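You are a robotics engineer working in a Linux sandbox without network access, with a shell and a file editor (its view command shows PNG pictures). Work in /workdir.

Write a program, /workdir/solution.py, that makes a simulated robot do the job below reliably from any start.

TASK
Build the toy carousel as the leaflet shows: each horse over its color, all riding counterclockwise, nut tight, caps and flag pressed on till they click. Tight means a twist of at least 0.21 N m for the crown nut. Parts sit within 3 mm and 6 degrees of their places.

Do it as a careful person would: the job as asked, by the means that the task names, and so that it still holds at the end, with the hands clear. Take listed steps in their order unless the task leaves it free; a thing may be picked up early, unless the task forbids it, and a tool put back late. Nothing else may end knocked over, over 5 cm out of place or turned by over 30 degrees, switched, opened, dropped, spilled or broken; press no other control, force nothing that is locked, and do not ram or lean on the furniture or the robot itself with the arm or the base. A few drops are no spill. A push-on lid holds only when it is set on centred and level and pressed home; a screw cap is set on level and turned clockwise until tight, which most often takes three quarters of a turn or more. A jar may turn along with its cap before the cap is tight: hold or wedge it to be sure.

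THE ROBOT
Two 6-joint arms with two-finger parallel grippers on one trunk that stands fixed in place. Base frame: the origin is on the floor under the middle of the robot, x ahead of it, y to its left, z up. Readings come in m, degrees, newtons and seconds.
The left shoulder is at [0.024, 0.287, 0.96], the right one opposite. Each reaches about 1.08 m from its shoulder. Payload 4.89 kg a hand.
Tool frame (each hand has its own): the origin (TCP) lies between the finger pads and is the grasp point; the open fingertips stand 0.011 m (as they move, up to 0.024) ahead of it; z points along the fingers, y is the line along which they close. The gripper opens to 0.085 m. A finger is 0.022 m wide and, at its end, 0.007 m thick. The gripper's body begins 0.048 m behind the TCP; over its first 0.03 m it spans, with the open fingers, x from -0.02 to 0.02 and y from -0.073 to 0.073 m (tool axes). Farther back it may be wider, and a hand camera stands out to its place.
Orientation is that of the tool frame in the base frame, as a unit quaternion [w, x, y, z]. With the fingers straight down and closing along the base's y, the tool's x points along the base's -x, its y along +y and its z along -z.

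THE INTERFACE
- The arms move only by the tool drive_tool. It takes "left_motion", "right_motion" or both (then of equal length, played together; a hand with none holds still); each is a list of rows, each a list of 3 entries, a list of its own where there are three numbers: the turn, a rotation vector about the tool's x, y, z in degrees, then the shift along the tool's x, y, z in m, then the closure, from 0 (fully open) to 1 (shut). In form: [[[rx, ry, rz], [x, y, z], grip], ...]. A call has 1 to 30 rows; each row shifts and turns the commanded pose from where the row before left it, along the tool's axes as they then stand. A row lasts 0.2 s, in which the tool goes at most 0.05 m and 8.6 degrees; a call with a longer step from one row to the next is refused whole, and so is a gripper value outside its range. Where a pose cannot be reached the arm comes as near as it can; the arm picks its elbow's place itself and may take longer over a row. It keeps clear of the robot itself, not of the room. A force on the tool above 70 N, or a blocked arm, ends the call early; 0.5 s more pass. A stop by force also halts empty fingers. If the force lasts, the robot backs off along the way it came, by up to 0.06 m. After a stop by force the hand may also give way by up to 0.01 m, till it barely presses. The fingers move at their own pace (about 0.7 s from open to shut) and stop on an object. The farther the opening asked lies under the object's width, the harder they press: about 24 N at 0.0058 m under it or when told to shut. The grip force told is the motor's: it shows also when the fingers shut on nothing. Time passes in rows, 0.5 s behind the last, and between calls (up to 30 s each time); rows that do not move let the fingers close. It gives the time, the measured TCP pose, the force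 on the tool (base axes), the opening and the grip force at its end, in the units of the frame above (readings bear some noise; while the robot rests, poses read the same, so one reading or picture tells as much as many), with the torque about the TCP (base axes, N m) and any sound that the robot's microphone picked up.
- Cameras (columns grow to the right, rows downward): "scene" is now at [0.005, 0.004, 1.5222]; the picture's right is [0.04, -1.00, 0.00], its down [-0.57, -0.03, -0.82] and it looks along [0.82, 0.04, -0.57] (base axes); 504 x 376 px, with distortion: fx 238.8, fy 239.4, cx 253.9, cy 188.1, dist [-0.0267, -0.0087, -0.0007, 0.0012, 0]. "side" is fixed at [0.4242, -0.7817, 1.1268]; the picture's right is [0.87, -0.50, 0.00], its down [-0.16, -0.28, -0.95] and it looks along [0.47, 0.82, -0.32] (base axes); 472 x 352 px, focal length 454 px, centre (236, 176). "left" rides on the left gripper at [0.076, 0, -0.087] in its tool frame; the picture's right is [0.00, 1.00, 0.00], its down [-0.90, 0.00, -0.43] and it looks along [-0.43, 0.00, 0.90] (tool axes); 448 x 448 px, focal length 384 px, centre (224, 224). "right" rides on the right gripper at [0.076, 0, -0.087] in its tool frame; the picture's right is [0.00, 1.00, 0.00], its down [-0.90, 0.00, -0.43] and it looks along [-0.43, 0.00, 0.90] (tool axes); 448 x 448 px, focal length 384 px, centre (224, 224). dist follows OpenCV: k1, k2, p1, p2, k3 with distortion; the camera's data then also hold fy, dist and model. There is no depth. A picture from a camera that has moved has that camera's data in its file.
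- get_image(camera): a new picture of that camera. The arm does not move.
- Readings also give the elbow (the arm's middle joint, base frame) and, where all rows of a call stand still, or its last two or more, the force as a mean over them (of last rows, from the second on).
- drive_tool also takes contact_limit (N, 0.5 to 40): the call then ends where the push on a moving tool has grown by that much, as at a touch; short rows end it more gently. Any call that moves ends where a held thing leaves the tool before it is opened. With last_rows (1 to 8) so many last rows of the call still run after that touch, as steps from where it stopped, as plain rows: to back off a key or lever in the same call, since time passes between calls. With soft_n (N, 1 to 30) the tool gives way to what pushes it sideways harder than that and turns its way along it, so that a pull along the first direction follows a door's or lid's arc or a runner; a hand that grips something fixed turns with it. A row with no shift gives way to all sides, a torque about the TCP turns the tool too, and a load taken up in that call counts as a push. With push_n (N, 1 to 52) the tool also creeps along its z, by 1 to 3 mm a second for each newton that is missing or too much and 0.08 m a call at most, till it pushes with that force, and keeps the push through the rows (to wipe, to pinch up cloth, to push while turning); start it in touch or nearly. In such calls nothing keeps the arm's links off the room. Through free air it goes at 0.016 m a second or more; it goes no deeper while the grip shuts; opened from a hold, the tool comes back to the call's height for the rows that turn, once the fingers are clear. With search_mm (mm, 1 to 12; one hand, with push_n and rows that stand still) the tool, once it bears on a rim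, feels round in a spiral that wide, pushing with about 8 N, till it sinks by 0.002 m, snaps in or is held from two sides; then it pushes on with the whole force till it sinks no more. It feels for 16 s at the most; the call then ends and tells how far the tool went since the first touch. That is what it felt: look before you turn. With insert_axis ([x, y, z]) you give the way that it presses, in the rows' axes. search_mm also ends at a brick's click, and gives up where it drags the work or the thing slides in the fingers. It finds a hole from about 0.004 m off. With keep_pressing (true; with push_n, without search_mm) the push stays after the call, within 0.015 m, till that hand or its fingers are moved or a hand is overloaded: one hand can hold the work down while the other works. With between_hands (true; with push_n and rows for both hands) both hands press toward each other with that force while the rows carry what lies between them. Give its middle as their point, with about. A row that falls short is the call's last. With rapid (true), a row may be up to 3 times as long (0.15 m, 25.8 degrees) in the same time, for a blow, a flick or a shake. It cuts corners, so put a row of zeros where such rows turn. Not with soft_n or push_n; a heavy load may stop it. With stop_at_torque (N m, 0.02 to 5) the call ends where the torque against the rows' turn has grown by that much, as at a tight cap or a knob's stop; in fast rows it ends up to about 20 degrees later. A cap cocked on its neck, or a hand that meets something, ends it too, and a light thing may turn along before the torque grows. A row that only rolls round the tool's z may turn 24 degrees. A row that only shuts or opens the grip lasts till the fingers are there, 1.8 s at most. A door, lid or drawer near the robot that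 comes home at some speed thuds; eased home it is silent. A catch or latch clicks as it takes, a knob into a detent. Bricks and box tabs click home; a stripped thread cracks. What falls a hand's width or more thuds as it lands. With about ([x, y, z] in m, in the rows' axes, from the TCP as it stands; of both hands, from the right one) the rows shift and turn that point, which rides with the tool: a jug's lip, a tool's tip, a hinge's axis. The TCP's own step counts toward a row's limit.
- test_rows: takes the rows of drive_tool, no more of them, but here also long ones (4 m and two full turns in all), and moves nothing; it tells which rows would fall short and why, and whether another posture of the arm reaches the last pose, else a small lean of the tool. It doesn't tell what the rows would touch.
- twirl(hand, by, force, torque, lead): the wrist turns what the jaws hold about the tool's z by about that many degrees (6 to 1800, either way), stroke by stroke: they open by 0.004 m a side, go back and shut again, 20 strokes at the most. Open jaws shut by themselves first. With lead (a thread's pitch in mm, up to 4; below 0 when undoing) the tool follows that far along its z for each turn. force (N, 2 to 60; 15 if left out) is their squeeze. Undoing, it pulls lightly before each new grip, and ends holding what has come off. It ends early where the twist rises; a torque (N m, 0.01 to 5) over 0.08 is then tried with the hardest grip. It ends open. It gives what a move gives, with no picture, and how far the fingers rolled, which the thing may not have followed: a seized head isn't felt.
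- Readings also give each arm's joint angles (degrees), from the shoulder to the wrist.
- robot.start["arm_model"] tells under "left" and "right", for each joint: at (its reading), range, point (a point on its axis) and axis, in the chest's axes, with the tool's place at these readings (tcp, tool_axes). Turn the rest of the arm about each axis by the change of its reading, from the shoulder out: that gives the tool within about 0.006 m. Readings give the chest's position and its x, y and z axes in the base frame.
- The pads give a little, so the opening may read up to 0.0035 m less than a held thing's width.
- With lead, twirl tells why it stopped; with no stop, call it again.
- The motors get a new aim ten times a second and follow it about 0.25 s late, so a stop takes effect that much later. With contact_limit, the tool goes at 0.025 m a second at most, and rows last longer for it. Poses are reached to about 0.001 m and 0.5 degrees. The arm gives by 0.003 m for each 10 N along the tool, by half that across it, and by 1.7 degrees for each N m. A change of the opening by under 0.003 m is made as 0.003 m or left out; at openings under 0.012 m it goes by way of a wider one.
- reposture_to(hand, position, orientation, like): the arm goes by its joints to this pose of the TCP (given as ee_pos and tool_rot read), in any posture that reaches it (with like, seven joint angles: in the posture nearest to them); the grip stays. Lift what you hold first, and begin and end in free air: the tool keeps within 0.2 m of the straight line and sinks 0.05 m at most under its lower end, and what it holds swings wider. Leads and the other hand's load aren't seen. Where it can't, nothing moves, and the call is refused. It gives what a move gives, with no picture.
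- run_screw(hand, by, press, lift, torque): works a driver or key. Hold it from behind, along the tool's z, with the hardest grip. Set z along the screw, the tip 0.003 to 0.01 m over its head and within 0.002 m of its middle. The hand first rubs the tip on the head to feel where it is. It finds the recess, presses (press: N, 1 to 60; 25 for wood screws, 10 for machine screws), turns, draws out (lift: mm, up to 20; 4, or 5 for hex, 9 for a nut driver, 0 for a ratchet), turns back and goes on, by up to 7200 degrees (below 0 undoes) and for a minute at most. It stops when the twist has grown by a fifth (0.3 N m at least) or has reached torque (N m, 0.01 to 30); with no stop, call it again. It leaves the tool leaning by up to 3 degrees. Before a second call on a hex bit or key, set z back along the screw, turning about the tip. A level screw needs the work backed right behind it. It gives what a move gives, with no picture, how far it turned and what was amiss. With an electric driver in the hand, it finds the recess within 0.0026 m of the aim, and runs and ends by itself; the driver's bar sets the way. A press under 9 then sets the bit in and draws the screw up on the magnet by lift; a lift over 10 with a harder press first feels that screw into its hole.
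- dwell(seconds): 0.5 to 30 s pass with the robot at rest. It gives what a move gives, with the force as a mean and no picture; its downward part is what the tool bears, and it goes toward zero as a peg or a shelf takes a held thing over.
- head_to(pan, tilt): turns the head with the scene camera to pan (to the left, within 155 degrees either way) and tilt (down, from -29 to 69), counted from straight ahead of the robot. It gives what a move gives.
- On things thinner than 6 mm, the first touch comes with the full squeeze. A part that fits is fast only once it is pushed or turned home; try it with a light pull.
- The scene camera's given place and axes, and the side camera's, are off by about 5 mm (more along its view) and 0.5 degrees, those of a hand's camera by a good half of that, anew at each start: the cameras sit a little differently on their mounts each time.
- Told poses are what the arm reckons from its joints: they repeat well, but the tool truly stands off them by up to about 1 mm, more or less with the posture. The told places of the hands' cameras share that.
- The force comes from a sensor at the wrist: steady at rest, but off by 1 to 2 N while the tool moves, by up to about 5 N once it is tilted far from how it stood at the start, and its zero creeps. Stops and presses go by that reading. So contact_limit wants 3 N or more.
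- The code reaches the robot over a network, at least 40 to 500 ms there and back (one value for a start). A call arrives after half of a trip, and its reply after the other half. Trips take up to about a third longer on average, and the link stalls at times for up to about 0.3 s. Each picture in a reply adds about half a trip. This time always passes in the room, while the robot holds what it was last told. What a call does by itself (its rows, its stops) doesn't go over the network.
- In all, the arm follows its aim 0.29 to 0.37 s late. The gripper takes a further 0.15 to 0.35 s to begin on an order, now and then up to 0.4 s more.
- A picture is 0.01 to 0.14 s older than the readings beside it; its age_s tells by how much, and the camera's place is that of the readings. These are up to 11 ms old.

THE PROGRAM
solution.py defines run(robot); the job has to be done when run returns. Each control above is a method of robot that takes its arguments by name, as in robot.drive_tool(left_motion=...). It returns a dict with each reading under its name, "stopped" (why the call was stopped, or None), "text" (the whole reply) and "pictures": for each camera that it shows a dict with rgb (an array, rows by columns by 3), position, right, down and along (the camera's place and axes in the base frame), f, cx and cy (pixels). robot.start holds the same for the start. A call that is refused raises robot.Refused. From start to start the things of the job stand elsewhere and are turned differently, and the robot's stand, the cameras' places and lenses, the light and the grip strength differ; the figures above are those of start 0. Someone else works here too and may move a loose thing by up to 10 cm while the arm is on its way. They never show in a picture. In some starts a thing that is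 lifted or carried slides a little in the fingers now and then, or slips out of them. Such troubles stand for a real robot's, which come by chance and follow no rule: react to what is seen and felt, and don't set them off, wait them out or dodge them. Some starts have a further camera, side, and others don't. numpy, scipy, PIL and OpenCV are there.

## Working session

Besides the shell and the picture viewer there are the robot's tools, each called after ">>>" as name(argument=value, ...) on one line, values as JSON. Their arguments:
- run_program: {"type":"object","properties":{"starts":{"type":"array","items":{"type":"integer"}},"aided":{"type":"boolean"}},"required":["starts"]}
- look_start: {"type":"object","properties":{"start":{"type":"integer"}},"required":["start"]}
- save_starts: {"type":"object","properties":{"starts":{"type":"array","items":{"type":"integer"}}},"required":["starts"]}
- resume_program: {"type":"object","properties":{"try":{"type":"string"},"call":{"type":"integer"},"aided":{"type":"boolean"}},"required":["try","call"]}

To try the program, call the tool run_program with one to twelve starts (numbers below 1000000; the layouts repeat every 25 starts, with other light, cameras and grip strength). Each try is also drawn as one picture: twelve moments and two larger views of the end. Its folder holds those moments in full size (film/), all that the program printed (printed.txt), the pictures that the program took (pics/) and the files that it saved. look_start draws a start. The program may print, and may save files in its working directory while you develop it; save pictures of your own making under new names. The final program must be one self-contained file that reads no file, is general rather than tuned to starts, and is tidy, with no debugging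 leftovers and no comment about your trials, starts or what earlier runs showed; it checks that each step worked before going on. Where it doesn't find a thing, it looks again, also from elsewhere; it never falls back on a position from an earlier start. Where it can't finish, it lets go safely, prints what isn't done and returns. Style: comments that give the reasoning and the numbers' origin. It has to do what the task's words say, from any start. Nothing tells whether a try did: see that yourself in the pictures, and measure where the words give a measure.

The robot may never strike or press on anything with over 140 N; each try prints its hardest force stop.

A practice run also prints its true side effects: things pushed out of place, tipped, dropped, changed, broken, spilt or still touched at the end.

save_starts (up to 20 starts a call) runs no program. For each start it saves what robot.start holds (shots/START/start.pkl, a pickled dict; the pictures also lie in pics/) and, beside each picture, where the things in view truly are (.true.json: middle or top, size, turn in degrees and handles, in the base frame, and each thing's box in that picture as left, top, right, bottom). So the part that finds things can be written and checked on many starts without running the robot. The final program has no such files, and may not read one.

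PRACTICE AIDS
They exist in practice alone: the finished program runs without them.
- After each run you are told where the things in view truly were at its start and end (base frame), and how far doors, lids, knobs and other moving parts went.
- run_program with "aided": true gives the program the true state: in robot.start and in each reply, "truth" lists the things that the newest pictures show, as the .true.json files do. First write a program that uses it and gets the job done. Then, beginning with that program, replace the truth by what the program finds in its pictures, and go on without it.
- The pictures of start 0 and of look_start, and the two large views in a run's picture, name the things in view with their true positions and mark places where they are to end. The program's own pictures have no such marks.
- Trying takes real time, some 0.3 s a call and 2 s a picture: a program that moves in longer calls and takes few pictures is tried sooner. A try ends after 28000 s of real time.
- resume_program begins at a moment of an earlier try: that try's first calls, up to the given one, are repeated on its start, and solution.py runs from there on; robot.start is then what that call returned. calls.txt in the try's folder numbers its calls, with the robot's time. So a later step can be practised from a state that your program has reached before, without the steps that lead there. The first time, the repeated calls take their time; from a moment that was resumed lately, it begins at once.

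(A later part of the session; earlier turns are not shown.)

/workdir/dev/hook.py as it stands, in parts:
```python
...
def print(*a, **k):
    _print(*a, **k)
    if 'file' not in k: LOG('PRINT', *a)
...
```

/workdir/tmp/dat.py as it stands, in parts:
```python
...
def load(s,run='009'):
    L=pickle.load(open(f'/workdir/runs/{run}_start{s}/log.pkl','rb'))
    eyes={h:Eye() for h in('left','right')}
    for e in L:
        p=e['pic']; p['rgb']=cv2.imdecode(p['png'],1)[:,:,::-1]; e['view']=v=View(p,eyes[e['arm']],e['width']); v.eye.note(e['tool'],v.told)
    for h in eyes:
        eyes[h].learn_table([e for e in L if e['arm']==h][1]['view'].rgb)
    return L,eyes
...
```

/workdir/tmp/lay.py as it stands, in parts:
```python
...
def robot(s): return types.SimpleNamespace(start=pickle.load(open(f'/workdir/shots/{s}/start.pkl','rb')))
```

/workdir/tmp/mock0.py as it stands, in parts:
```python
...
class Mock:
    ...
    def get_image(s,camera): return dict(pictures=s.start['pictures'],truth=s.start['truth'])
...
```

View /workdir/tmp/a.png

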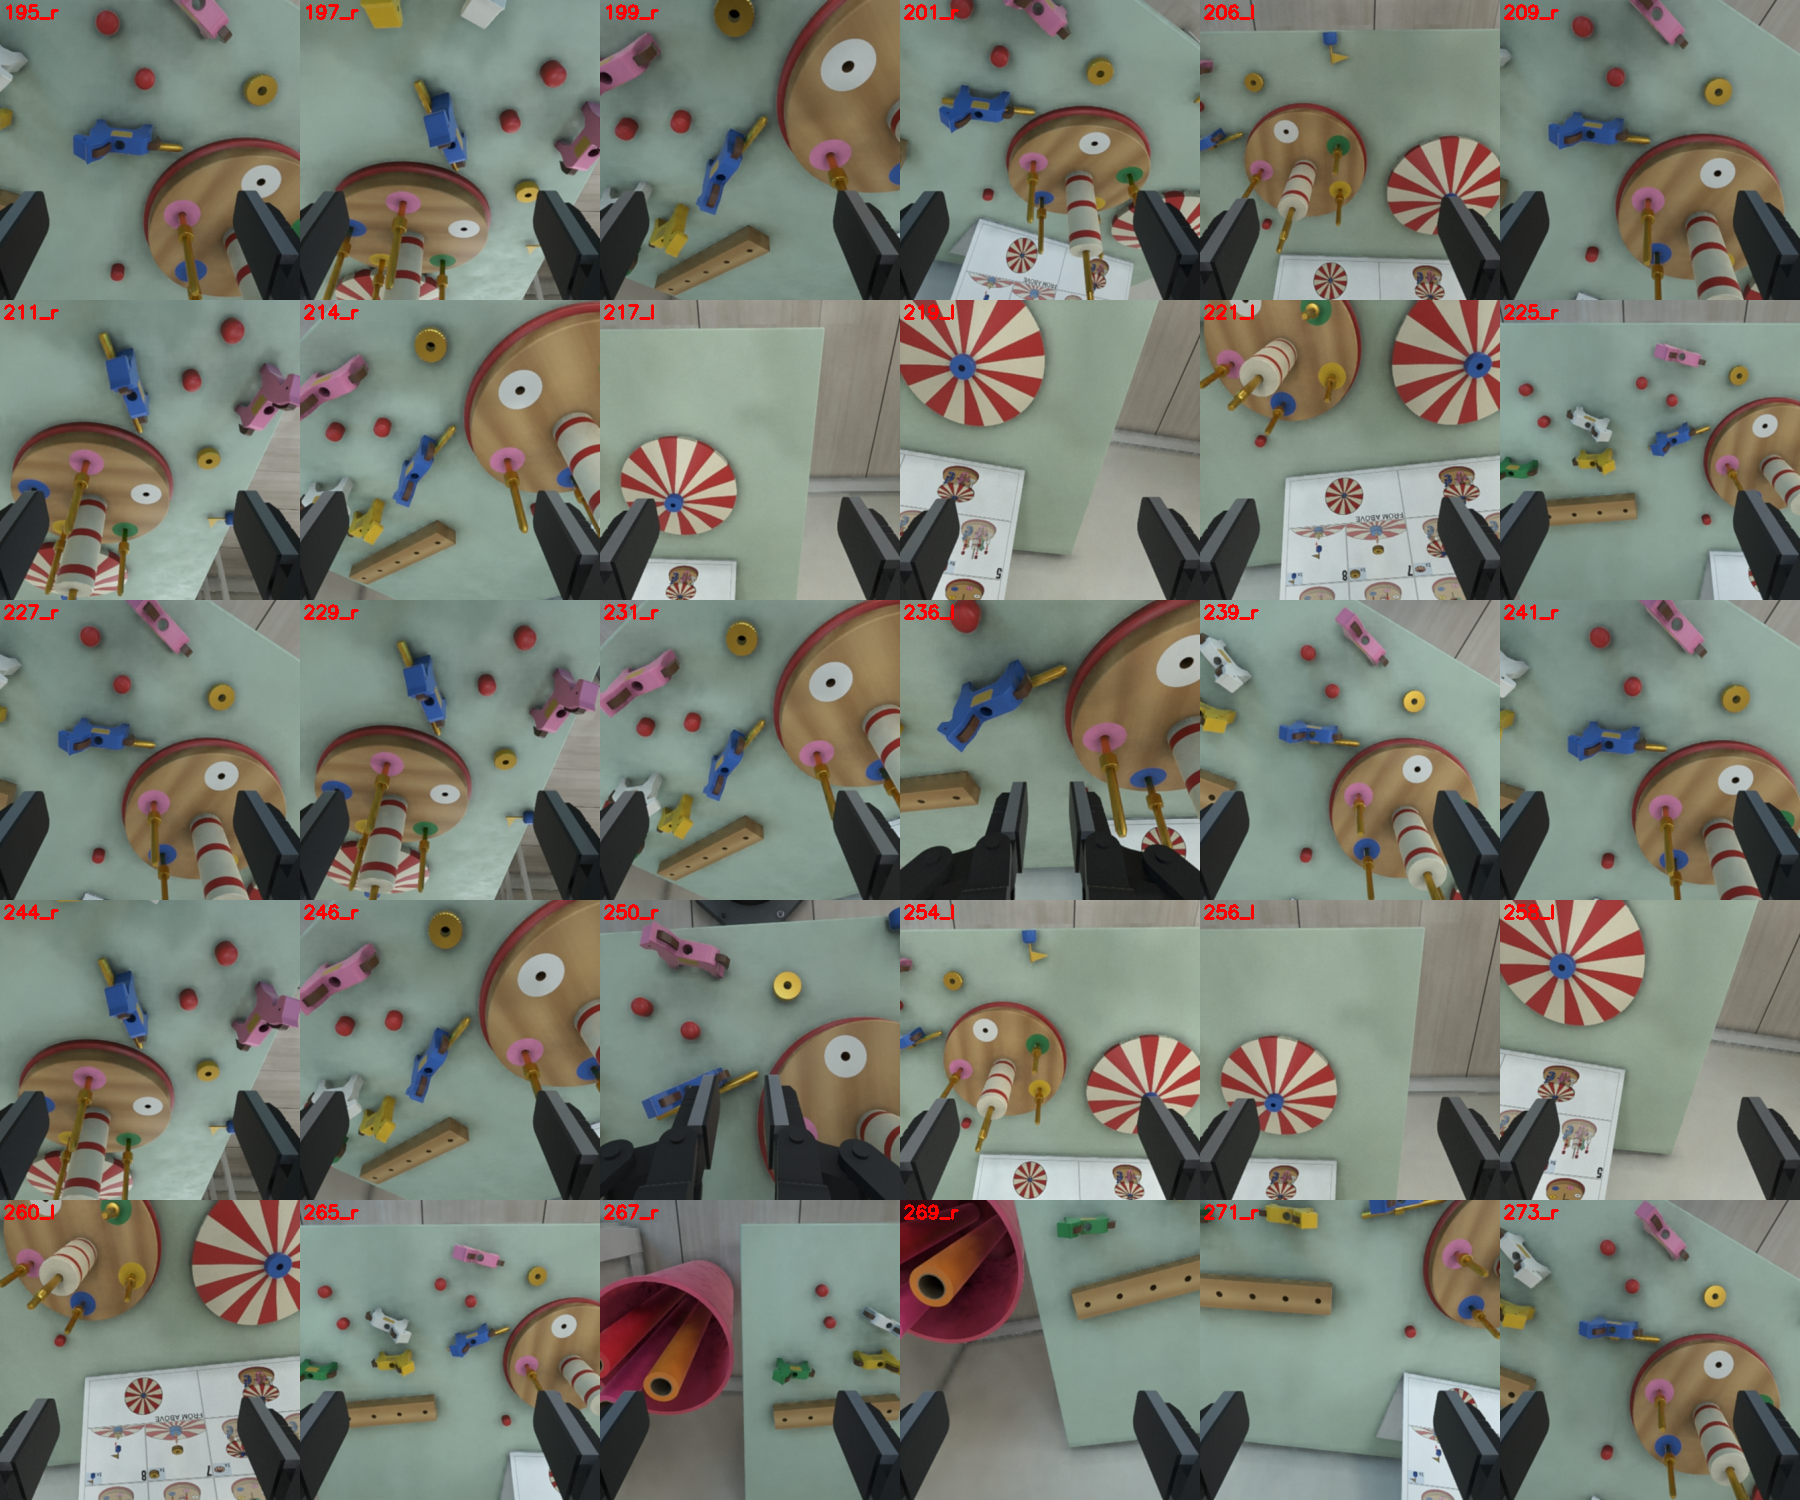

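```bash
cd /workdir && cat src/e_plan.py
```

```text
# ---------------------------------------------------------------------------------------
# Planning: which hand takes a part how, and by which way it goes.
# ---------------------------------------------------------------------------------------

# Where the pads may meet each kind of part (mm): the point, the part's width there, the turns
# that the closing line may have from the part's y, and how far the tips may go past the point.
# The first hold is the best: a pole along the pads' whole length doesn't turn in them. The
# pennant stands aslant between them, so that the camera doesn't see it edge on.
ACROSS, EITHER_WAY, ENDWISE = [(0, 0, 0)], [(0, 0, 0), (0, 0, 180)], [(90, 0, 0), (-90, 0, 0)]
HOLDS = {
    'column': [((0, 0, 94), 38, ACROSS, (10,))],
    'pole': [((0, 0, 77), 7.8, ACROSS, (17,)), ((0, 0, 93), 7.8, ACROSS, (12,))],
    'horse': [((x, 0, 30), 16, EITHER_WAY, (8,)) for x in (0, -21, 21)],
    'cap': [((0, 0, 8), 17.5, ACROSS, (4, 2.5))],
    'canopy': [((0, 0, 52), 29.7, ACROSS, (7, 5, 3))],
    'nut': [((0, 0, 7.5), 27, ACROSS, (5, 3.5, 2))],
    'flag': [((0, 0, 8), 19, [(0, 0, 25), (0, 0, 205)], (4, 2.5))],
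    'deck': [((0, 0, 168), 7.5, [(0, 0, turn) for turn in range(0, 360, 20)], (10,))],
}
# Further holds for a fallen part: wherever it lies free along its length, cap and nut by their
# ends, and a horse by chest and tail, by rump and hind feet, or by the head.
LYING_HOLDS = {
    'column': [((0, 0, z), 38, ACROSS, (10,)) for z in (72, 52, 28)],
    'pole': [((0, 0, 49), 14.3, ACROSS, (5, 3.5, 2))]
    + [((0, 0, z), 7.8, ACROSS, (9, 5)) for z in (97, 70, 20)],
    'horse': [((-5, 0, 27), 63, [(0, 0, 90), (0, 0, -90)], (8, 5, 3)),
              ((-22, 0, 19.5), 39, ENDWISE, (6, 3)),
              ((23, 0, 54), 16, EITHER_WAY, (6, 3))],
    'cap': [((0, 0, 8.2), 16.5, ENDWISE, (4, 2.5))],
    'nut': [((0, 0, 6.3), 12.6, ENDWISE, (7, 4))],
}
ROOM = 14 * MM          # the fingers go down this much wider than the part (or half that),
RELEASE = 9 * MM        # and let go by this much
STEEPEST = 56           # degrees from straight down; beyond it the wrist nears the table
SLANT = 0.55            # the sine of how far the closing line may be off level
HEADINGS = np.arange(0, 360, 10.0)
STRAYS = 0.1            # how far someone else may move a thing
GOOD = 12               # a plan that costs less has room to spare


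class Move:
    """One carry: the arm, the part's pose in its tool frame, the part's width between the
    pads, how wide the fingers go down round it, and its pose afterwards."""

    def __init__(self, cost, part, arm=None, grasp=None, width=None, opening=None, to=None):
        self.cost, self.part, self.arm = cost, part, arm
        self.grasp, self.width, self.opening, self.to = grasp, width, opening, to
        self.is_relay = False


def cheapest(moves):
    return min(filter(None, moves), key=lambda move: move.cost, default=None)


def grasps(kind, upright):
    """Yields, for each hold and turn of the closing line, the part's width, the line's direction,
    and tool poses in the part's frame (pitches about the line x spots on the pads) with costs."""
    holds = HOLDS[kind] + ([] if upright else LYING_HOLDS.get(kind, []))
    for rank, (point, width, turns, depths) in enumerate(holds):
        x, depth = np.array(list(product((0, -3, 3, -6, 6), depths))).T
        cost = abs(x) / 12 + (depths[0] - depth) / 4 + 3 * (rank > 0)
        on_pad = pose(place=-np.c_[x * MM, 0 * x, fingertip(width * MM) - depth * MM])
        pitched = tool_at(np.zeros(3), 0, np.arange(-172.5, 181, 7.5))[:, None] @ on_pad
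        for line in pose(turns, np.array(point) * MM):
            yield width * MM, line[:3, 1], line @ pitched, cost


def level_spins(part, T, line):
    """Groups of turns about the bore by which a part at T is held with the closing line fairly
    level; within a group the hand leans alike."""
    if not has_heading(part, T):
        return [HEADINGS]
    spins = np.zeros(1)
    if part.kind != 'horse' and not is_upright(T) and abs(line[2]) < 0.5:
        spins = bearing(T[2, :2]) - bearing(line) + np.arange(0, 360, 45)
    return spins[abs(spin(spins)[:, :3, :3] @ line @ T[2, :3]) < SLANT, None]


def balls_of(part, T):
    return np.c_[put(T, part.shape.balls[:, :3]), part.shape.balls[:, 3]]


class Planner:
    """Knows where the things are, and finds poses and ways among them."""

    def __init__(self, robot):
        self.arms = [Arm(robot, 'left'), Arm(robot, 'right')]
        self.parts = make_kit()
        self.deck, self.canopy, self.rack = self.parts[:3]
        self.table = 0.74       # a usual table's height, till the cameras have measured it
        self.caution = []       # further posts, where unseen things may stand
        self.cells = grid((0.4, -0.8), (1.1, 0.8), 0.01)
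        self.bare = np.zeros(self.cells.shape[:2], bool)    # cells that showed the table's top

    def kind(self, kind):
        return [part for part in self.parts if part.kind == kind]

    def relocate(self, part, T):
        """A part takes along what it carries."""
        for rider in self.parts:
            if rider.on is part:
                rider.pose = T @ inv(part.pose) @ rider.pose
        part.pose = T

    def set_on(self, part):
        """A part's pose on the carousel: at its seat, or short of it if it is not yet fast."""
        short = 0 if part.fast else STEPS[part.kind][2] * MM
        return self.deck.pose @ seat_of(part.kind, part.disc) @ shift(z=short)

    def pole_at(self, T):
        """The mounted pole that a part at T is on, in a list; it passes between the fingers."""
        return [pole for pole in self.kind('pole')
                if pole.on is self.deck and norm(pole.pose[:2, 3] - T[:2, 3]) < 0.01]

    def posts(self, *without):
        without = [*without, *(arm.load for arm in self.arms)]
        return np.vstack([np.zeros((0, 4)), *self.caution] + [
            p.posts() for p in self.parts
            if p.pose is not None and p not in without and (p.on is None or p.on not in without)])

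    def gaps(self, arm, joints, balls, posts):
        """The least gap to things and to the table, for each posture."""
        T, links = arm.posture(joints)
        centres = np.concatenate([put(T, balls[:, :3]), links], -2)
        radii = np.r_[balls[:, 3], np.full(links.shape[-2], 0.07)]
        return clearance(centres, radii, posts), (centres[..., 2] - radii).min(-1) - self.table

    def rate(self, arm, T, openings, posts, rise=0.0, margin=1.5 * MM):
        """The cost of tool poses: inf where the arm can't stand there or rise from there."""
        joints, above = arm.joints(T), arm.joints(moved(T, rise * UP))
        tilt = 180 - lean(T)
        # The other arm waits beyond 0.45 m on its own side, and a wall may be near.
        wrist = -arm.side * (T[:, 1, 3] - arm.hand * T[:, 1, 2])
        fine = (arm.reaches(joints) & arm.reaches(above) & (tilt < STEEPEST + 1.5 - margin / MM)
                & (abs(joints[:, 5] - above[:, 5]) < 90) & (wrist > -0.28) & (wrist < 0.72))
        cost = np.full(len(T), np.inf)
        if fine.any():
            balls = np.vstack([hand_balls(w) for w in openings])
            gap, floor = self.gaps(arm, joints[fine], balls, posts)
            elbow = np.minimum(joints[fine, 2], above[fine, 2] + 5)
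            # A camera on the upper side of a leaning hand sees little past the held part.
            cost[fine] = np.where(
                (gap > margin) & (floor > margin - 0.3 * MM),
                (tilt[fine] / 35) ** 2 + 2 * np.maximum(T[fine, 2, 0], 0)
                + (np.maximum(32 - elbow, 0) / 14) ** 2 + (np.maximum(9 - gap / MM, 0) / 4) ** 2
                + (joints[fine, 5] / 200) ** 2 + np.maximum(-wrist[fine], 0) * 3, np.inf)
        return cost

    def best_pose(self, T, openings, posts, rise):
        """The arm and the one of the tool poses T that suit best; None if there are none."""
        cost = np.array([self.rate(arm, T, openings, posts, rise) for arm in self.arms])
        arm, index = np.unravel_index(cost.argmin(), cost.shape)
        return (self.arms[arm], T[index]) if np.isfinite(cost.min()) else None

    def carry(self, part, start, to, rise):
        """The best way to take a part from the pose start to the pose to in one grasp.
        rise is how far above its new place it has to come in."""
        around, others = (self.posts(part, *self.pole_at(T)) for T in (start, to))
        if part.kind != 'flag':     # a finger that meets its pennant only rolls it over
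            around = np.vstack([around, part.posts(start) - (0, 0, 0, 2 * MM * (lean(start) > 8)),
                                *(p.posts() for p in self.parts if p.on is part)])
        floors = np.maximum(put(np.array([start, to]), part.shape.corners)[..., 2].min(1),
                            self.table) + 1.5 * MM
        best = Move(np.inf, part)
        for width, line, holds, costs in grasps(part.kind, is_upright(start)):
            pads, taken = hand_balls(width)[:15], level_spins(part, start, line)
            # Only a round part may end turned about its bore in another way than it was.
            pairs = (zip(taken, taken) if has_heading(part, shift()) else
                     product(taken, level_spins(part, to, line)))
            for one, other in pairs:
                picks, places = start @ spin(one), to @ spin(other)
                ends = np.array([picks[0], places[0]])[:, None, None] @ holds
                slant = abs(ends[:, 0, 0, 2, 1])
                # The pads keep off what the part rests on, so it may be let go up to 4 mm high.
                lows = (put(ends, pads[:, :3])[..., 2] - pads[:, 3]).min(-1)
                high = np.maximum(floors[1] - lows[1], 0)
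                fine = ((lows[0] > floors[0]) & (high < 4 * MM) & (slant.max() < SLANT)
                        & (lean(ends).min(0) > 180 - STEEPEST))
                own = np.where(fine, costs + high / (3 * MM) + 10 * slant @ slant, np.inf)
                for i, j in enumerate(own.argmin(1)):
                    hold, stops = holds[i, j], moved(places, high[i, j] * UP)
                    for arm, room in product(self.arms, (ROOM, ROOM / 2)):
                        cost = own[i, j] + GOOD * (room < ROOM)
                        if cost >= best.cost:
                            continue
                        a = self.rate(arm, picks @ hold, (width + room,), around, 0.05)
                        if cost + a.min() >= best.cost:
                            continue
                        b = self.rate(arm, stops @ hold, (width, width + RELEASE), others, rise)
                        if part.kind == 'cap':
                            # Seen along its horse, a pole's tip is hidden or hard to make out.
                            b += 3 * ((stops @ hold)[:, :3, 1] @ to[:3, 1]) ** 8
                        cost, turn = cost + a.min() + 1.5 * b.min(), spin(one[a.argmin()])
                        if cost < best.cost:
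                            best = Move(cost, part, arm, inv(turn @ hold), width, width + room,
                                        stops[b.argmin()] @ inv(turn))
        return best if best.arm else None

    def turning(self, part, to):
        """The way to turn a part on its pin to the pose to, if the hand is free all along."""
        move = self.carry(part, part.pose, to, 0)
        if move is None:
            return None
        way = np.array(move.arm.line(to, start=part.pose)) @ inv(move.grasp)
        cost = self.rate(move.arm, way, (move.width + RELEASE,),
                         self.posts(part, *self.pole_at(to)), margin=0)
        return move if np.isfinite(cost).all() else None

    def can_take(self, part):
        return self.carry(part, part.pose, part.pose, 0) is not None

    def over_rod(self, deck_pose, height):
        """Upright tool poses on the rod's axis, with the tips that far over the table."""
        return tool_at(deck_pose[:3, 3] + (height + fingertip(27 * MM)) * UP, HEADINGS)

    def is_near(self, deck_pose, elbow):
        """Whether an arm stands upright over the rod with its elbow still bent by that much."""
        poses = self.over_rod(deck_pose, ROD_END.height - 10 * MM)
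        return any((arm.reaches(joints) & (joints[:, 2] > elbow)).any()
                   for arm in self.arms for joints in [arm.joints(poses)])

    def is_table(self, point):
        return self.bare[norm(self.cells - point[:2]) < 0.02].any()

    def spots(self, part, reserved=()):
        """Some places on the table for a part that are free, also of the reserved posts; those
        that both arms reach well come first."""
        room = part.shape.radius + 0.02
        cells = self.cells[cv2.distanceTransform(np.uint8(self.bare), cv2.DIST_L2, 5) > room * 100]
        for x, y, _, radius in [*self.posts(part), *reserved]:
            cells = cells[norm(cells - (x, y)) > radius + room + 0.01]
        cells, spots = cells[np.argsort(norm((cells - (0.66, 0)) * (1.5, 1)))], []
        while len(cells) and len(spots) < 5:
            spots.append(np.r_[cells[0], self.table])
            cells = cells[norm(cells - cells[0]) > 0.07]
        return spots

    def relay(self, part, to, rise):
        """A carry to a stop on the table, from which the part gets on: there it changes hands,
        or is taken anew. A fallen part is stood up; if need be it is first laid on its side,
        or let go so aslant that it topples there."""
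        T = part.pose
        if not (self.can_take(part) and self.carry(part, to, to, rise)):
            return None
        move = None if part.kind == 'pole' else self.stopover(part, stood_up(T), to, rise)
        if move or part.kind == 'canopy' or is_upright(T) and part.kind != 'pole':
            return move
        side = stood_up(T, T[2, :3] * (part.kind != 'horse', 1, 0) + (0, 1e-6, 0))
        move = self.stopover(part, side, to, rise)
        if move is None and not is_upright(T):
            move = self.aside(part, T @ pose(turn_of(inv(T) @ side) / 3))
        return move

    def stopover(self, part, rest, to, rise):
        """The best carry to a free spot where the part rests like that, at any heading."""
        best = None
        # Three stops should do; if it takes more, other spots are tried.
        for spot in self.spots(part)[part.stops // 3 % 4:]:
            for heading in range(0, 360, 30) if has_heading(part, rest) else [0]:
                stop, onward = set_down(part.shape, spin(heading) @ rest, spot), (to, rise)
                if not is_upright(stop) and part.kind != 'pole':
                    onward = set_down(part.shape, stood_up(stop), spot), 0.03
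                first = self.carry(part, part.pose, stop, 0.03)
                second = first and self.carry(part, stop, *onward)
                if second:
                    first.cost += second.cost + 4
                    first.is_relay, best = True, cheapest([best, first])
            if best and best.cost < GOOD + 10:
                break
        return best

    def direct(self, part, to, rise):
        """A carry straight to the carousel. A hold that turns a part over is shallow, so it
        is used there only for a pole, which can't be stood up elsewhere."""
        if is_upright(part.pose) or part.kind == 'pole':
            return self.carry(part, part.pose, to, rise)
        return None

    def in_the_way(self, part, T, margin):
        """The loose things that would be within margin of a part at T, the nearest first."""
        own = part.posts(T)
        gaps = {p: (norm(own[:, None, :2] - posts[:, :2]) - own[:, 3:] - posts[:, 3]).min()
                for p in self.parts if p is not part and p.on is None for posts in [p.posts()]}
        return sorted((p for p in gaps if gaps[p] < margin), key=gaps.get)

    def aside(self, part, rest, reserved=()):
        """The best carry to any free spot, where the part is let go like that."""
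        spots = self.spots(part, reserved)[:3] if self.can_take(part) else []
        move = cheapest(self.carry(part, part.pose, set_down(part.shape, T, spot), 0.03)
                        for spot in spots for T in turned(part, rest)[::3])
        if move:
            move.cost, move.is_relay = move.cost + 3 * GOOD, True
        return move

    def would_help(self, part, thing, T):
        """Whether the part could be taken if the thing were at T."""
        was = thing.pose
        self.relocate(thing, T)
        helps = self.can_take(part)
        self.relocate(thing, was)
        return helps

    def make_room(self, part):
        """A carry of something else that keeps the hands from a part: of a small thing to a
        free spot, or of the deck, with all that is on it, the least way that helps."""
        deck, blind = self.deck, []
        for thing in self.in_the_way(part, part.pose, 0.1):
            if thing.kind in STEPS and (move := self.aside(thing, thing.pose)):
                if self.would_help(part, thing, move.to):
                    return move
                blind.append(move)
        if not self.canopy.on and 0.1 < norm((part.middle() - deck.pose[:3, 3])[:2]) < 0.3:
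            for far, way in product((0.04, 0.08, 0.12), spin(HEADINGS[::3])[:, :3, 0]):
                T = moved(deck.pose, far * way)
                if (self.is_near(T, 17) and self.is_table(T[:3, 3] + 0.12 * way)
                        and not self.in_the_way(deck, T, 4 * MM) and self.would_help(part, deck, T)
                        and (move := self.carry(deck, deck.pose, T, 0.03))):
                    return move
        return blind[0] if blind else None

    def stroke(self, part):
        """A stroke of the shut fingers that pushes a part out to where it can be taken: the
        arm, and the tool's poses at both ends. None if there is none."""
        was, balls, posts = part.pose, balls_of(part, part.pose), self.posts(part)
        floor = max(put(was, part.shape.corners)[:, 2].min(), self.table)
        heart = np.r_[put(was, part.shape.heart[None])[0, :2], floor + 3 * MM]
        tips = np.concatenate([tool_at(heart, HEADINGS, tilt) for tilt in (0, 20, 35, 50, -20)])
        tips = tips @ shift(z=-fingertip(0))
        tips = moved(tips, abs(tips[:, 2, :1]) * 11 * MM * UP)      # half a fingertip's width
        for length in (0.04, 0.08):
            strokes = []
            for way in spin(HEADINGS[::2])[:, :3, 0]:
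                steps = np.linspace(0, length, 5)[:, None] * way
                gaps = clearance(balls[:, :3] + steps[:, None], balls[:, 3], posts)
                # The table has to go on well beyond, as the part may roll.
                if (gaps.min() < min(gaps[0], 3 * MM) - 1.5 * MM
                        or not self.is_table(heart + (length + 0.07) * way)):
                    continue
                back = way * ((balls[:, :3] - heart) @ way - balls[:, 3] - 15 * MM).min()
                for arm in self.arms:
                    cost = self.rate(arm, moved(tips, back), (0,), self.posts(), 0.05)
                    for step in steps[1:] + 8 * MM * way:
                        cost += self.rate(arm, moved(tips, back + step), (0,), posts, 0.05)
                    strokes.append((cost.min(), arm, moved(tips[cost.argmin()], back), way))
            for cost, arm, start, way in sorted(strokes, key=lambda stroke: stroke[0]):
                if np.isfinite(cost) and self.would_help(part, part, moved(was, length * way)):
                    return arm, start, moved(start, (length + 8 * MM) * way)
        return None

    def viewpoint(self, arm, target, distance, heading=0.0, tilt=0.0):
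        """A tool pose whose camera looks at target from about that far; None if there is
        none. The heading counts from the direction in which the arm reaches out."""
        T = tool_at(target, bearing(target - arm.base) + heading, tilt)
        farther = distance + np.array([0, 0.03, 0.06, 0.1, 0.14])[:, None]
        T = T @ pose(place=-CAMERA_PLACE - CAMERA_AXIS * farther)
        fine = np.isfinite(self.rate(arm, T, (WIDE_OPEN,), self.posts(), margin=15 * MM))
        return T[fine][0] if fine.any() else None

    def climb(self, arm, T, height):
        """Postures that raise the tool: straight up as far as the arm reaches, and from
        there by the shoulder alone, which swings it up and a little back."""
        count = int(np.ceil(height / 0.03))
        joints = arm.joints(moved(np.repeat(T[None], count + 1, 0),
                                  np.linspace(0, height, count + 1)[:, None] * UP))
        for i in range(1, count + 1):
            if not arm.reaches(joints[i]) or abs(joints[i] - joints[i - 1]).max() > 30:
                swing = np.degrees(height / count / (arm.upper + arm.fore))
                joints[i] = joints[i - 1] - swing * np.array([0, 1, 0, 1, 0, 0])
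        return joints

    def raised(self, arm, T, height):
        return arm.posture(self.climb(arm, T, height)[-1])[0]

    def route(self, arm, goal, opening):
        """Tool poses up, and from there across and down to goal, no higher than it takes to
        pass everything by 12 mm. What slips out of the fingers then doesn't fall far."""
        balls = [hand_balls(arm.opening), hand_balls(opening)]
        balls = np.vstack(balls + ([balls_of(arm.load, arm.grasp)] if arm.load else []))
        posts = np.vstack([self.posts()] + [p.posts() + (0, 0, 0, STRAYS) for p in self.parts
                                            if p.lost and p.pose is not None])
        if np.isnan(arm.joints(np.array([arm.aim, goal]))).any():
            raise Trouble('a pose is out of reach')
        heights = (0, 0.02, 0.045, 0.075, 0.11, 0.15, 0.2, 0.26, 0.32)
        ups, downs = ([(h, joints) for h in heights for joints in [self.climb(arm, T, h)]
                       if np.min(self.gaps(arm, joints[-1], balls, posts)) > 12 * MM]
                      for T in (arm.aim, goal))
        for _, up, down in sorted(((a + 1.1 * b, up, down[::-1]) for a, up in ups
                                   for b, down in downs), key=lambda way: way[0]):
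            across = arm.sweep(up[-1], down[0])
            way = np.linspace(up[-1], down[0], 3 * len(across) + 1)
            if np.min(self.gaps(arm, way, balls, posts)) > 12 * MM:
                # A row of rest at each corner keeps the lagging arm from cutting it.
                rising = arm.through([*up[1:], *up[1:][-1:]], arm.aim)
                return rising, arm.through([*across, *down[:-1][:1], *down[1:]],
                                           (rising or [arm.aim])[-1])
        raise Trouble('there is no free way')

    def go(self, arm, goal, opening=None):
        """Move an arm, with the other one out of the way."""
        for other in self.arms:
            if other is not arm:
                self.park(other)
        self.travel(arm, goal, arm.opening if opening is None else opening)

    def park(self, arm):
        """Beside the table's front corner, where the other arm doesn't come."""
        place = np.array([0.48, -0.52 * arm.side, 1.04])
        if norm(arm.aim[:3, 3] - place) > 0.02:
            self.travel(arm, tool_at(place), arm.opening)

    def travel(self, arm, goal, opening):
        rising, onward = self.route(arm, goal, opening)
        if opening != arm.opening:
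            # The fingers move only once they are clear of what they have let go.
            if rising:
                arm.play(rising, rest=0)
            arm.set_opening(opening)
            rising = []
        arm.play(rising + onward)
```

```bash
cd /workdir && python - <<'EOF'
import cv2, glob, json, numpy as np
fs = sorted(glob.glob('/workdir/runs/046_start162/pics/*t.png'))
for f in fs:
    j = json.load(open(f[:-3] + 'json'))
print(len(fs), [f.split('/')[-1][:5] for f in fs][55:])
EOF
awk '{printf "%s:%s%s ", $1, int($2), ($4=="get_image"?"i":"")}' runs/046_start162/calls.txt | cut -c1800-5000
```

```text
114 ['263_l', '269_l', '280_l', '285_r', '290_r', '292_r', '306_r', '309_r', '330_r', '332_r', '353_r', '355_r', '376_r', '380_r', '385_r', '396_r', '399_r', '404_r', '416_r', '420_r', '425_r', '437_r', '441_r', '447_r', '459_r', '463_r', '465_r', '468_r', '477_r', '481_r', '489_r', '493_r', '502_r', '506_r', '514_r', '518_r', '520_r', '524_l', '530_l', '537_l', '541_l', '546_l', '553_l', '557_r', '564_r', '566_r', '573_r', '575_r', '582_r', '584_r', '590_r', '594_l', '596_l', '601_l', '610_r', '615_r', '620_r', '624_r', '634_r']
9:511i 240:518 241:520 242:523 243:523i 244:524 245:527 246:529 247:533 248:533i 249:534 250:534i 251:536 252:541 253:542 254:543 255:545 256:547 257:548 258:550 259:551 260:552 261:554 262:555 263:555i 264:557 265:560 266:560i 267:562 268:564 269:566 270:567 271:569 272:570 273:572 274:573 275:575 276:576 277:578 278:579 279:581 280:583 281:584 282:586 283:587 284:589 285:590 286:590i 287:592 288:592i 289:595 290:597 291:599 292:600 293:602 294:603 295:605 296:606 297:608 298:609 299:611 300:612 301:614 302:615 303:617 304:618 305:620 306:622 307:623 308:623i 309:625 310:625i 311:628 312:630 313:632 314:633 315:635 316:636 317:638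 318:639 319:641 320:642 321:644 322:645 323:647 324:648 325:650 326:651 327:653 328:655 329:656 330:656i 331:659 332:660 333:664 334:664i 335:666 336:668 337:670 338:674 339:674i 340:675 341:680 342:681 343:683 344:684 345:686 346:687 347:689 348:691 349:691i 350:693 351:697 352:697i 353:699 354:701 355:703 356:709 357:709i 358:711 359:715 360:717 361:718 362:720 363:721 364:723 365:724 366:726 367:727 368:728i 369:731 370:732 371:736 372:736i 373:737 374:740 375:742 376:745 377:745i 378:746 379:751 380:752 381:754 382:755 383:757 384:758 385:760 386:762 387:763 388:763i 389:766 390:767 391:772 392:772i 393:774 394:777 395:778 396:785 397:791 398:791i 399:792 400:797 401:798 402:800 403:801 404:803 405:804 406:806 407:808 408:810 409:810i 410:812 411:814 412:818 413:818i 414:823 415:823i 416:826 417:830 418:830i 419:832 420:835 421:836 422:838 423:840 424:842 425:843 426:843i 427:846 428:847 429:851 430:851i 431:853 432:856 433:857 434:858 435:861 436:862 437:864 438:864i 439:866 440:867 441:872 442:872i 443:874 444:877 445:878 446:879 447:882 448:883 449:885 450:885i 451:887 452:888 453:892 454:892i 455:894 456:897 457:898 458:900 459:902 460:904 461:905 462:905i 463:908 464:909 465:911 466:912i 467:916 468:916i 469:921 470:923 471:927 472:927i 473:929 474:931 475:933 476:938 477:938i 478:940 479:944 480:948 481:952 482:954 483:955 484:955i 485:957 486:959 487:962 488:962i 489:964 490:967 491:968 492:972 493:972i 494:974 495:978 496:980 497:981 498:983 499:983i 500:989 501:990 502:995 503:995i 504:997 505:1000 506:1053 507:1054 508:1055 509:1055i 510:1057 511:1058i 512:1059 513:1062 514:1115 515:1116 516:1117 517:1117i 518:1119 519:1119i 520:1121 521:1124 522:1178 523:1179 524:1180 525:1180i 526:1182 527:1182i 528:1184 529:1187 530:1202 531:1202 532:1204 533:1204i 534:1212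 535:1214 536:1218 537:1218i 538:1220 539:1220i 540:1222 541:1224 542:1226 543:1232 544:1232i 545:1234 546:1238 547:1239 548:1241 549:1246 550:1247 551:1252 552:1252i 553:1254 554:1257 555:1258 556:1263 557:1263i 558:1265 559:1269 560:1270 561:1272 562:1272i 563:1273 564:1275 565:1277 566:1277i 567:1280 568:1282 569:1283 570:1285 571:1286 572:1288 573:1289 574:1291 575:1293 576:1293i 577:1298 
```

```bash
cd /workdir && cat > tmp/pics.py <<'EOF'
import cv2, glob, sys, numpy as np
run, a, b = sys.argv[1], int(sys.argv[2]), int(sys.argv[3]); w = int(sys.argv[4]) if len(sys.argv) > 4 else 4
fs = [f for f in sorted(glob.glob(f'/workdir/runs/{run}/pics/*t.png')) if a <= int(f.split('/')[-1].split('_')[0]) <= b]
ims = []
for f in fs:
    im = cv2.imread(f); cv2.putText(im, f.split('/')[-1][:5], (3, 18), 0, 0.6, (0, 0, 255), 2); ims.append(im)
while len(ims) % w: ims.append(ims[0] * 0)
cv2.imwrite('/workdir/tmp/a.png', np.vstack([np.hstack(ims[i:i + w]) for i in range(0, len(ims), w)]))
EOF
python tmp/pics.py 046_start162 280 399 4
```

```text
(no output)
```

View /workdir/tmp/a.png

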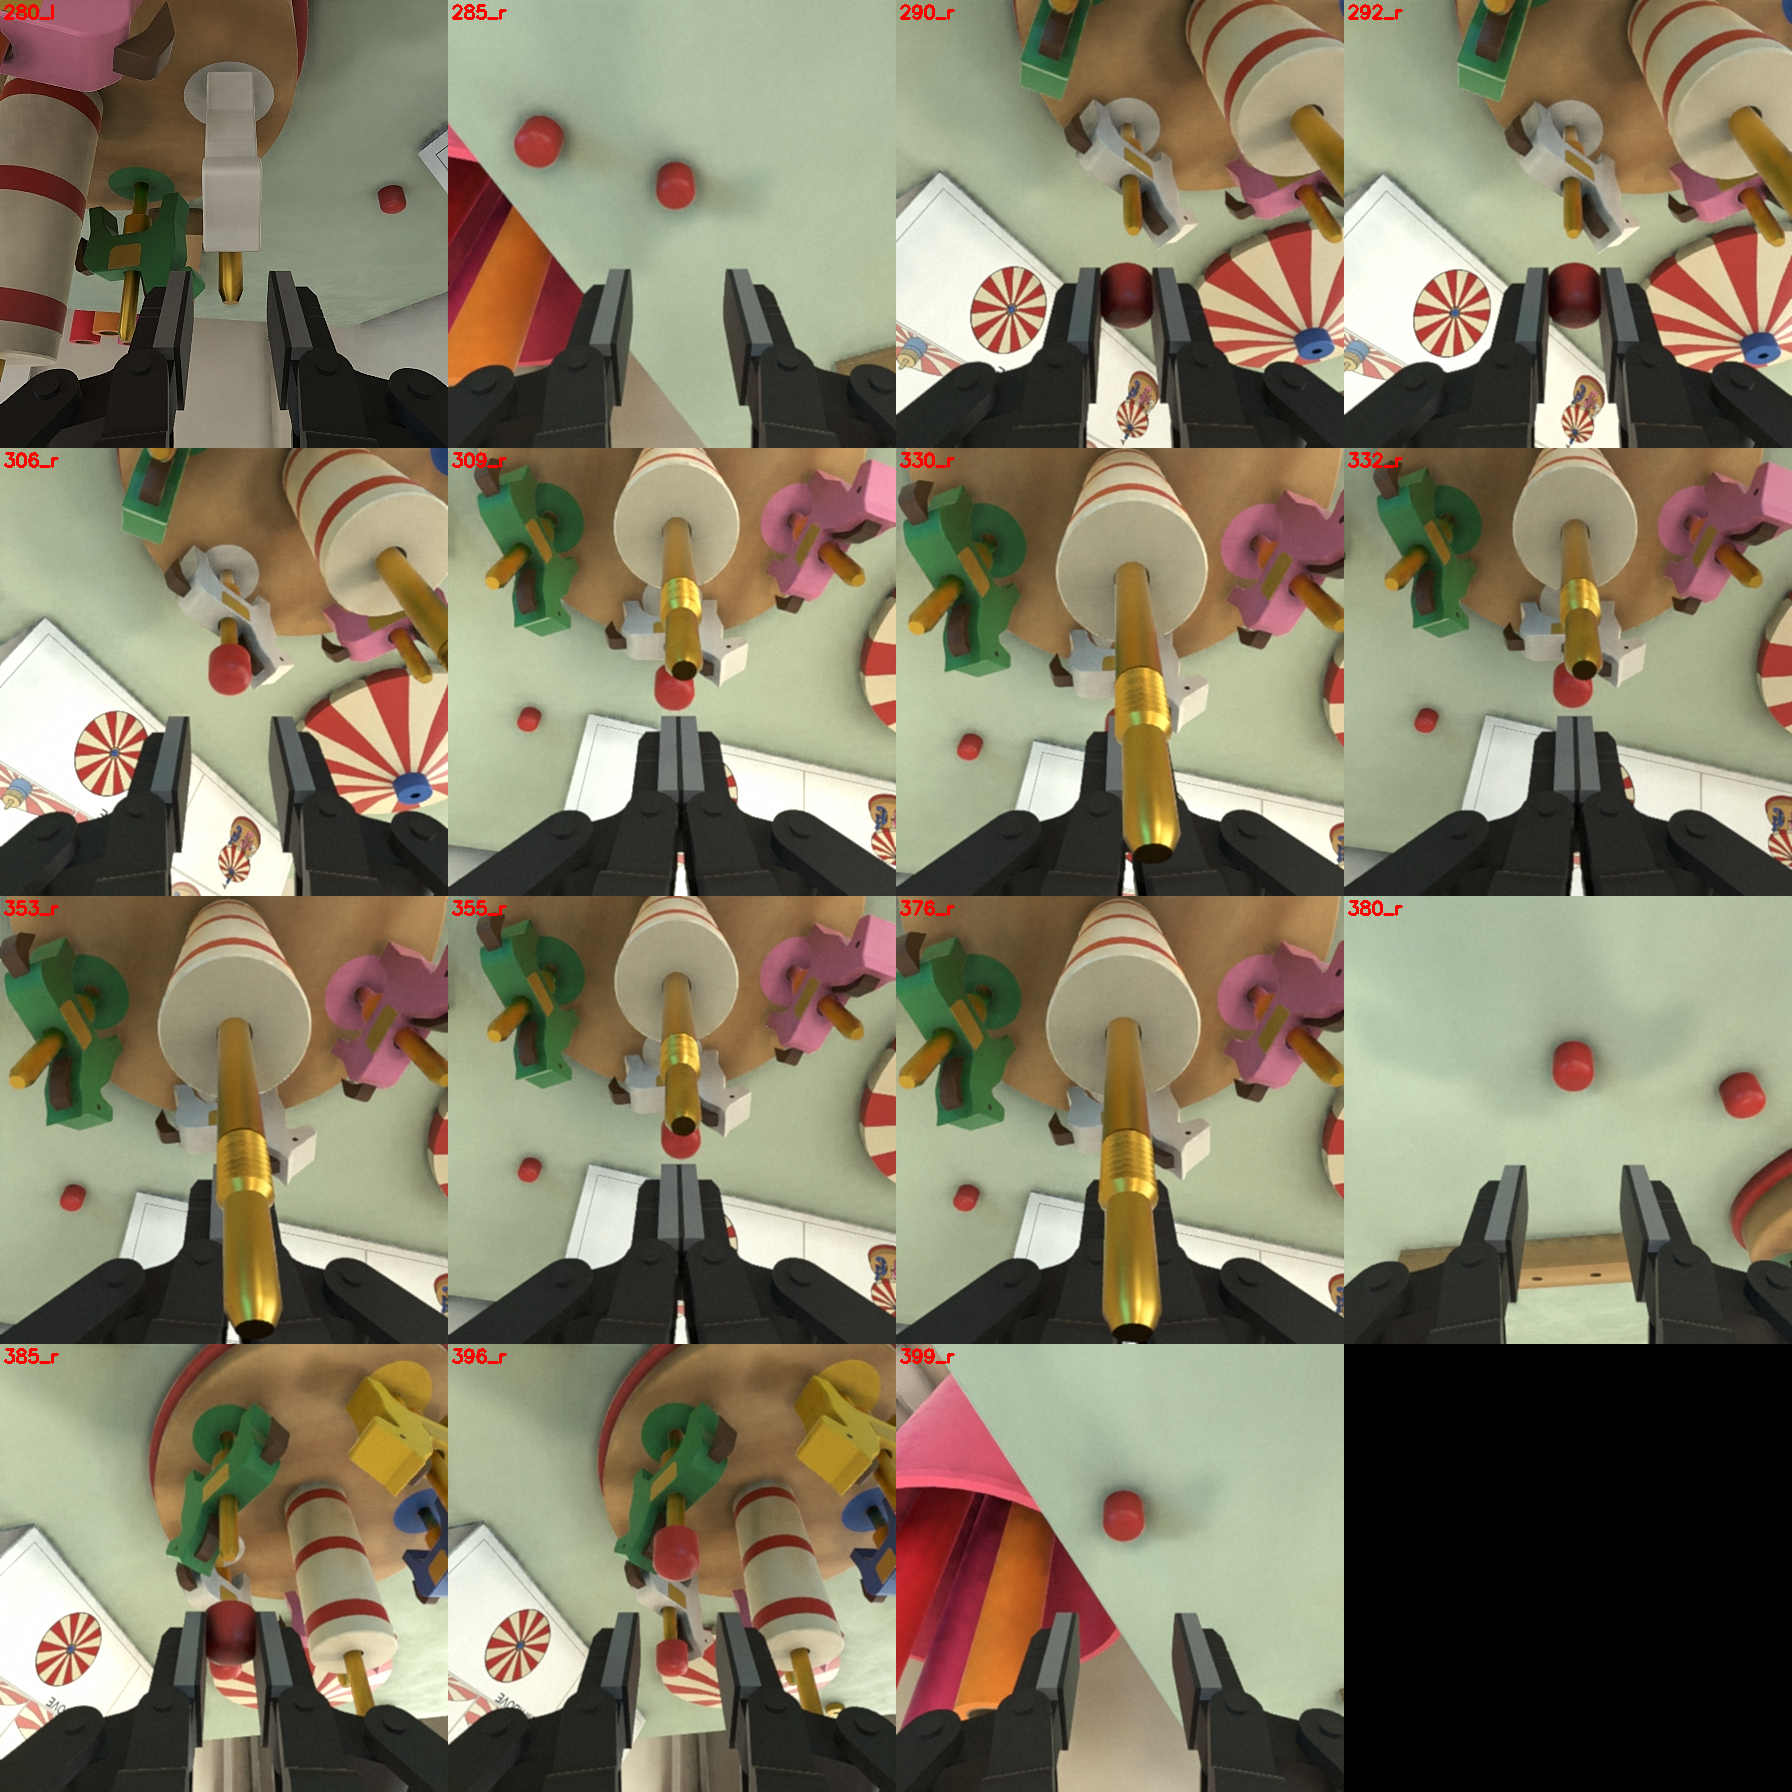

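```bash
cd /workdir && cat > tmp/probe.py <<'EOF'
def run(robot):
    print('\n'.join(l for l in robot.start['text'].split('\n') if not l.startswith(('left', 'chest', 'head'))))
    for a in robot.get_image(camera='right').get('truth') or []:
        if a['centre'][0] > 0.92 and abs(a['centre'][1] + 0.075) < 0.02: print(a['name'], a['centre'], a['yaw'], 't', a['tilt'])
EOF
cp tmp/probe.py solution.py
```

```text
(no output)
```

>>> resume_program(try="046_start162", call=259, aided=true)

```text
start 162: the program ran to its end; ended at 552 s after 1 calls; force stops 0; side effects: cs bead2 is still touched; picture: runs/047_start162/film.png
truly, at the start (base frame, m): carousel deck middle [0.871, -0.097, 0.843], turned 178.0 degrees; center column middle [0.69, -0.099, 0.792], turned -116.0 degrees; horse pole middle [0.945, -0.248, 0.799], turned -170.0 degrees; carousel horse middle [0.813, -0.354, 0.772], turned -110.0 degrees; horse pole middle [0.953, -0.295, 0.799], turned -170.0 degrees; carousel horse middle [0.885, -0.265, 0.772], turned -81.0 degrees; horse pole middle [0.962, -0.343, 0.799], turned -170.0 degrees; carousel horse middle [0.754, -0.432, 0.772], turned 107.0 degrees; horse pole middle [0.97, -0.39, 0.799], turned -170.0 degrees; carousel horse middle [0.843, -0.488, 0.772], turned -74.0 degrees; horse pole middle [0.978, -0.437, 0.799], turned -170.0 degrees; carousel horse middle [0.896, -0.425, 0.772], turned 92.0 degrees; striped canopy middle [0.912, 0.176, 0.768], turned 13.0 degrees; pole cap middle [0.751, -0.317, 0.748], turned -89.0 degrees; pole cap middle [0.761, -0.517, 0.748], turned 93.0 degrees; pole cap middle [0.72, -0.563, 0.748], turned 113.0 degrees
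truly, at the end (base frame, m): carousel deck middle [0.87, -0.097, 0.843], turned 178.0 degrees; center column middle [0.87, -0.097, 0.822], turned -119.0 degrees; horse pole middle [0.94, -0.078, 0.804], turned -114.0 degrees; carousel horse middle [0.873, -0.024, 0.816], turned 178.0 degrees; horse pole middle [0.911, -0.156, 0.804], turned -177.0 degrees; carousel horse middle [0.803, -0.073, 0.816], turned -109.0 degrees; horse pole middle [0.873, -0.025, 0.804], turned -133.0 degrees; carousel horse middle [0.826, -0.154, 0.816], turned -38.0 degrees; horse pole middle [0.826, -0.154, 0.804], turned -149.0 degrees; carousel horse middle [0.912, -0.156, 0.816], turned 34.0 degrees; horse pole middle [0.803, -0.072, 0.804], turned -134.0 degrees; carousel horse middle [0.94, -0.078, 0.816], turned 106.0 degrees; striped canopy middle [0.912, 0.176, 0.768], turned 13.0 degrees; pole cap middle [0.751, -0.317, 0.748], turned -89.0 degrees; pole cap middle [0.939, -0.079, 0.858], turned 169.0 degrees; pole cap middle [0.72, -0.563, 0.748], turned 113.0 degrees
time_s: 551.5
right_ee_pos: [0.9367, -0.0826, 0.8728]
right_tool_rot: [0.115, -0.464, 0.876, 0.058]
right_wrist_force: [0.8, 0.2, 15.3]
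right_mean force: [1.12, 0.18, 15.36]
right_torque: [-0.07, 0.14, 0.05]
right_gripper_width: 0.0179
right_finger_force: 28.9
right_joint angles: [10.2, 66.8, 0.0, 29.0, 106.4, 79.7, -44.7]
right_elbow: [0.443, -0.344, 1.1279]
right joints allow a turn about the tool's z of: [220.0, -130.0]
horse pole [0.94, -0.078, 0.804] -114.0 t 1
carousel horse [0.94, -0.078, 0.816] 106.0 t 1
pole cap [0.939, -0.079, 0.858] 169.0 t 1
```

>>> resume_program(try="046_start162", call=284, aided=true)

```text
start 162: the program ran to its end; ended at 589 s after 1 calls; force stops 0; side effects: cs bead2 is still touched; picture: runs/048_start162/film.png
truly, at the start (base frame, m): carousel deck middle [0.871, -0.097, 0.843], turned 178.0 degrees; center column middle [0.69, -0.099, 0.792], turned -116.0 degrees; horse pole middle [0.945, -0.248, 0.799], turned -170.0 degrees; carousel horse middle [0.813, -0.354, 0.772], turned -110.0 degrees; horse pole middle [0.953, -0.295, 0.799], turned -170.0 degrees; carousel horse middle [0.885, -0.265, 0.772], turned -81.0 degrees; horse pole middle [0.962, -0.343, 0.799], turned -170.0 degrees; carousel horse middle [0.754, -0.432, 0.772], turned 107.0 degrees; horse pole middle [0.97, -0.39, 0.799], turned -170.0 degrees; carousel horse middle [0.843, -0.488, 0.772], turned -74.0 degrees; horse pole middle [0.978, -0.437, 0.799], turned -170.0 degrees; carousel horse middle [0.896, -0.425, 0.772], turned 92.0 degrees; striped canopy middle [0.912, 0.176, 0.768], turned 13.0 degrees; pole cap middle [0.751, -0.317, 0.748], turned -89.0 degrees; pole cap middle [0.761, -0.517, 0.748], turned 93.0 degrees; pole cap middle [0.72, -0.563, 0.748], turned 113.0 degrees
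truly, at the end (base frame, m): carousel deck middle [0.871, -0.097, 0.843], turned 178.0 degrees; center column middle [0.87, -0.097, 0.822], turned -119.0 degrees; horse pole middle [0.942, -0.077, 0.803], turned -114.0 degrees; carousel horse middle [0.873, -0.024, 0.816], turned 178.0 degrees; horse pole middle [0.911, -0.156, 0.804], turned -177.0 degrees; carousel horse middle [0.803, -0.073, 0.816], turned -109.0 degrees; horse pole middle [0.873, -0.025, 0.804], turned -133.0 degrees; carousel horse middle [0.826, -0.154, 0.816], turned -38.0 degrees; horse pole middle [0.826, -0.154, 0.804], turned -149.0 degrees; carousel horse middle [0.912, -0.156, 0.816], turned 34.0 degrees; horse pole middle [0.803, -0.072, 0.804], turned -134.0 degrees; carousel horse middle [0.942, -0.077, 0.816], turned 107.0 degrees; striped canopy middle [0.912, 0.176, 0.768], turned 13.0 degrees; pole cap middle [0.751, -0.317, 0.748], turned -89.0 degrees; pole cap middle [1.09, -0.162, 0.748], turned -78.0 degrees; pole cap middle [0.942, -0.077, 0.856], turned 169.0 degrees
time_s: 589.1
right_ee_pos: [0.9249, -0.0816, 0.885]
right_tool_rot: [0.111, -0.139, 0.984, 0.016]
right_wrist_force: [-0.6, -0.9, 50.9]
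right_mean force: [-0.57, -0.82, 50.89]
right_torque: [0.18, -0.39, 0.07]
right_gripper_width: 0.0
right_finger_force: 19.1
right_joint angles: [12.9, 63.5, 0.0, 34.0, 110.3, 89.3, -3.1]
right_elbow: [0.429, -0.328, 1.1489]
right joints allow a turn about the tool's z of: [170.0, -170.0]
horse pole [0.942, -0.077, 0.803] -114.0 t 2
carousel horse [0.942, -0.077, 0.816] 107.0 t 2
pole cap [0.942, -0.077, 0.856] 169.0 t 9
```

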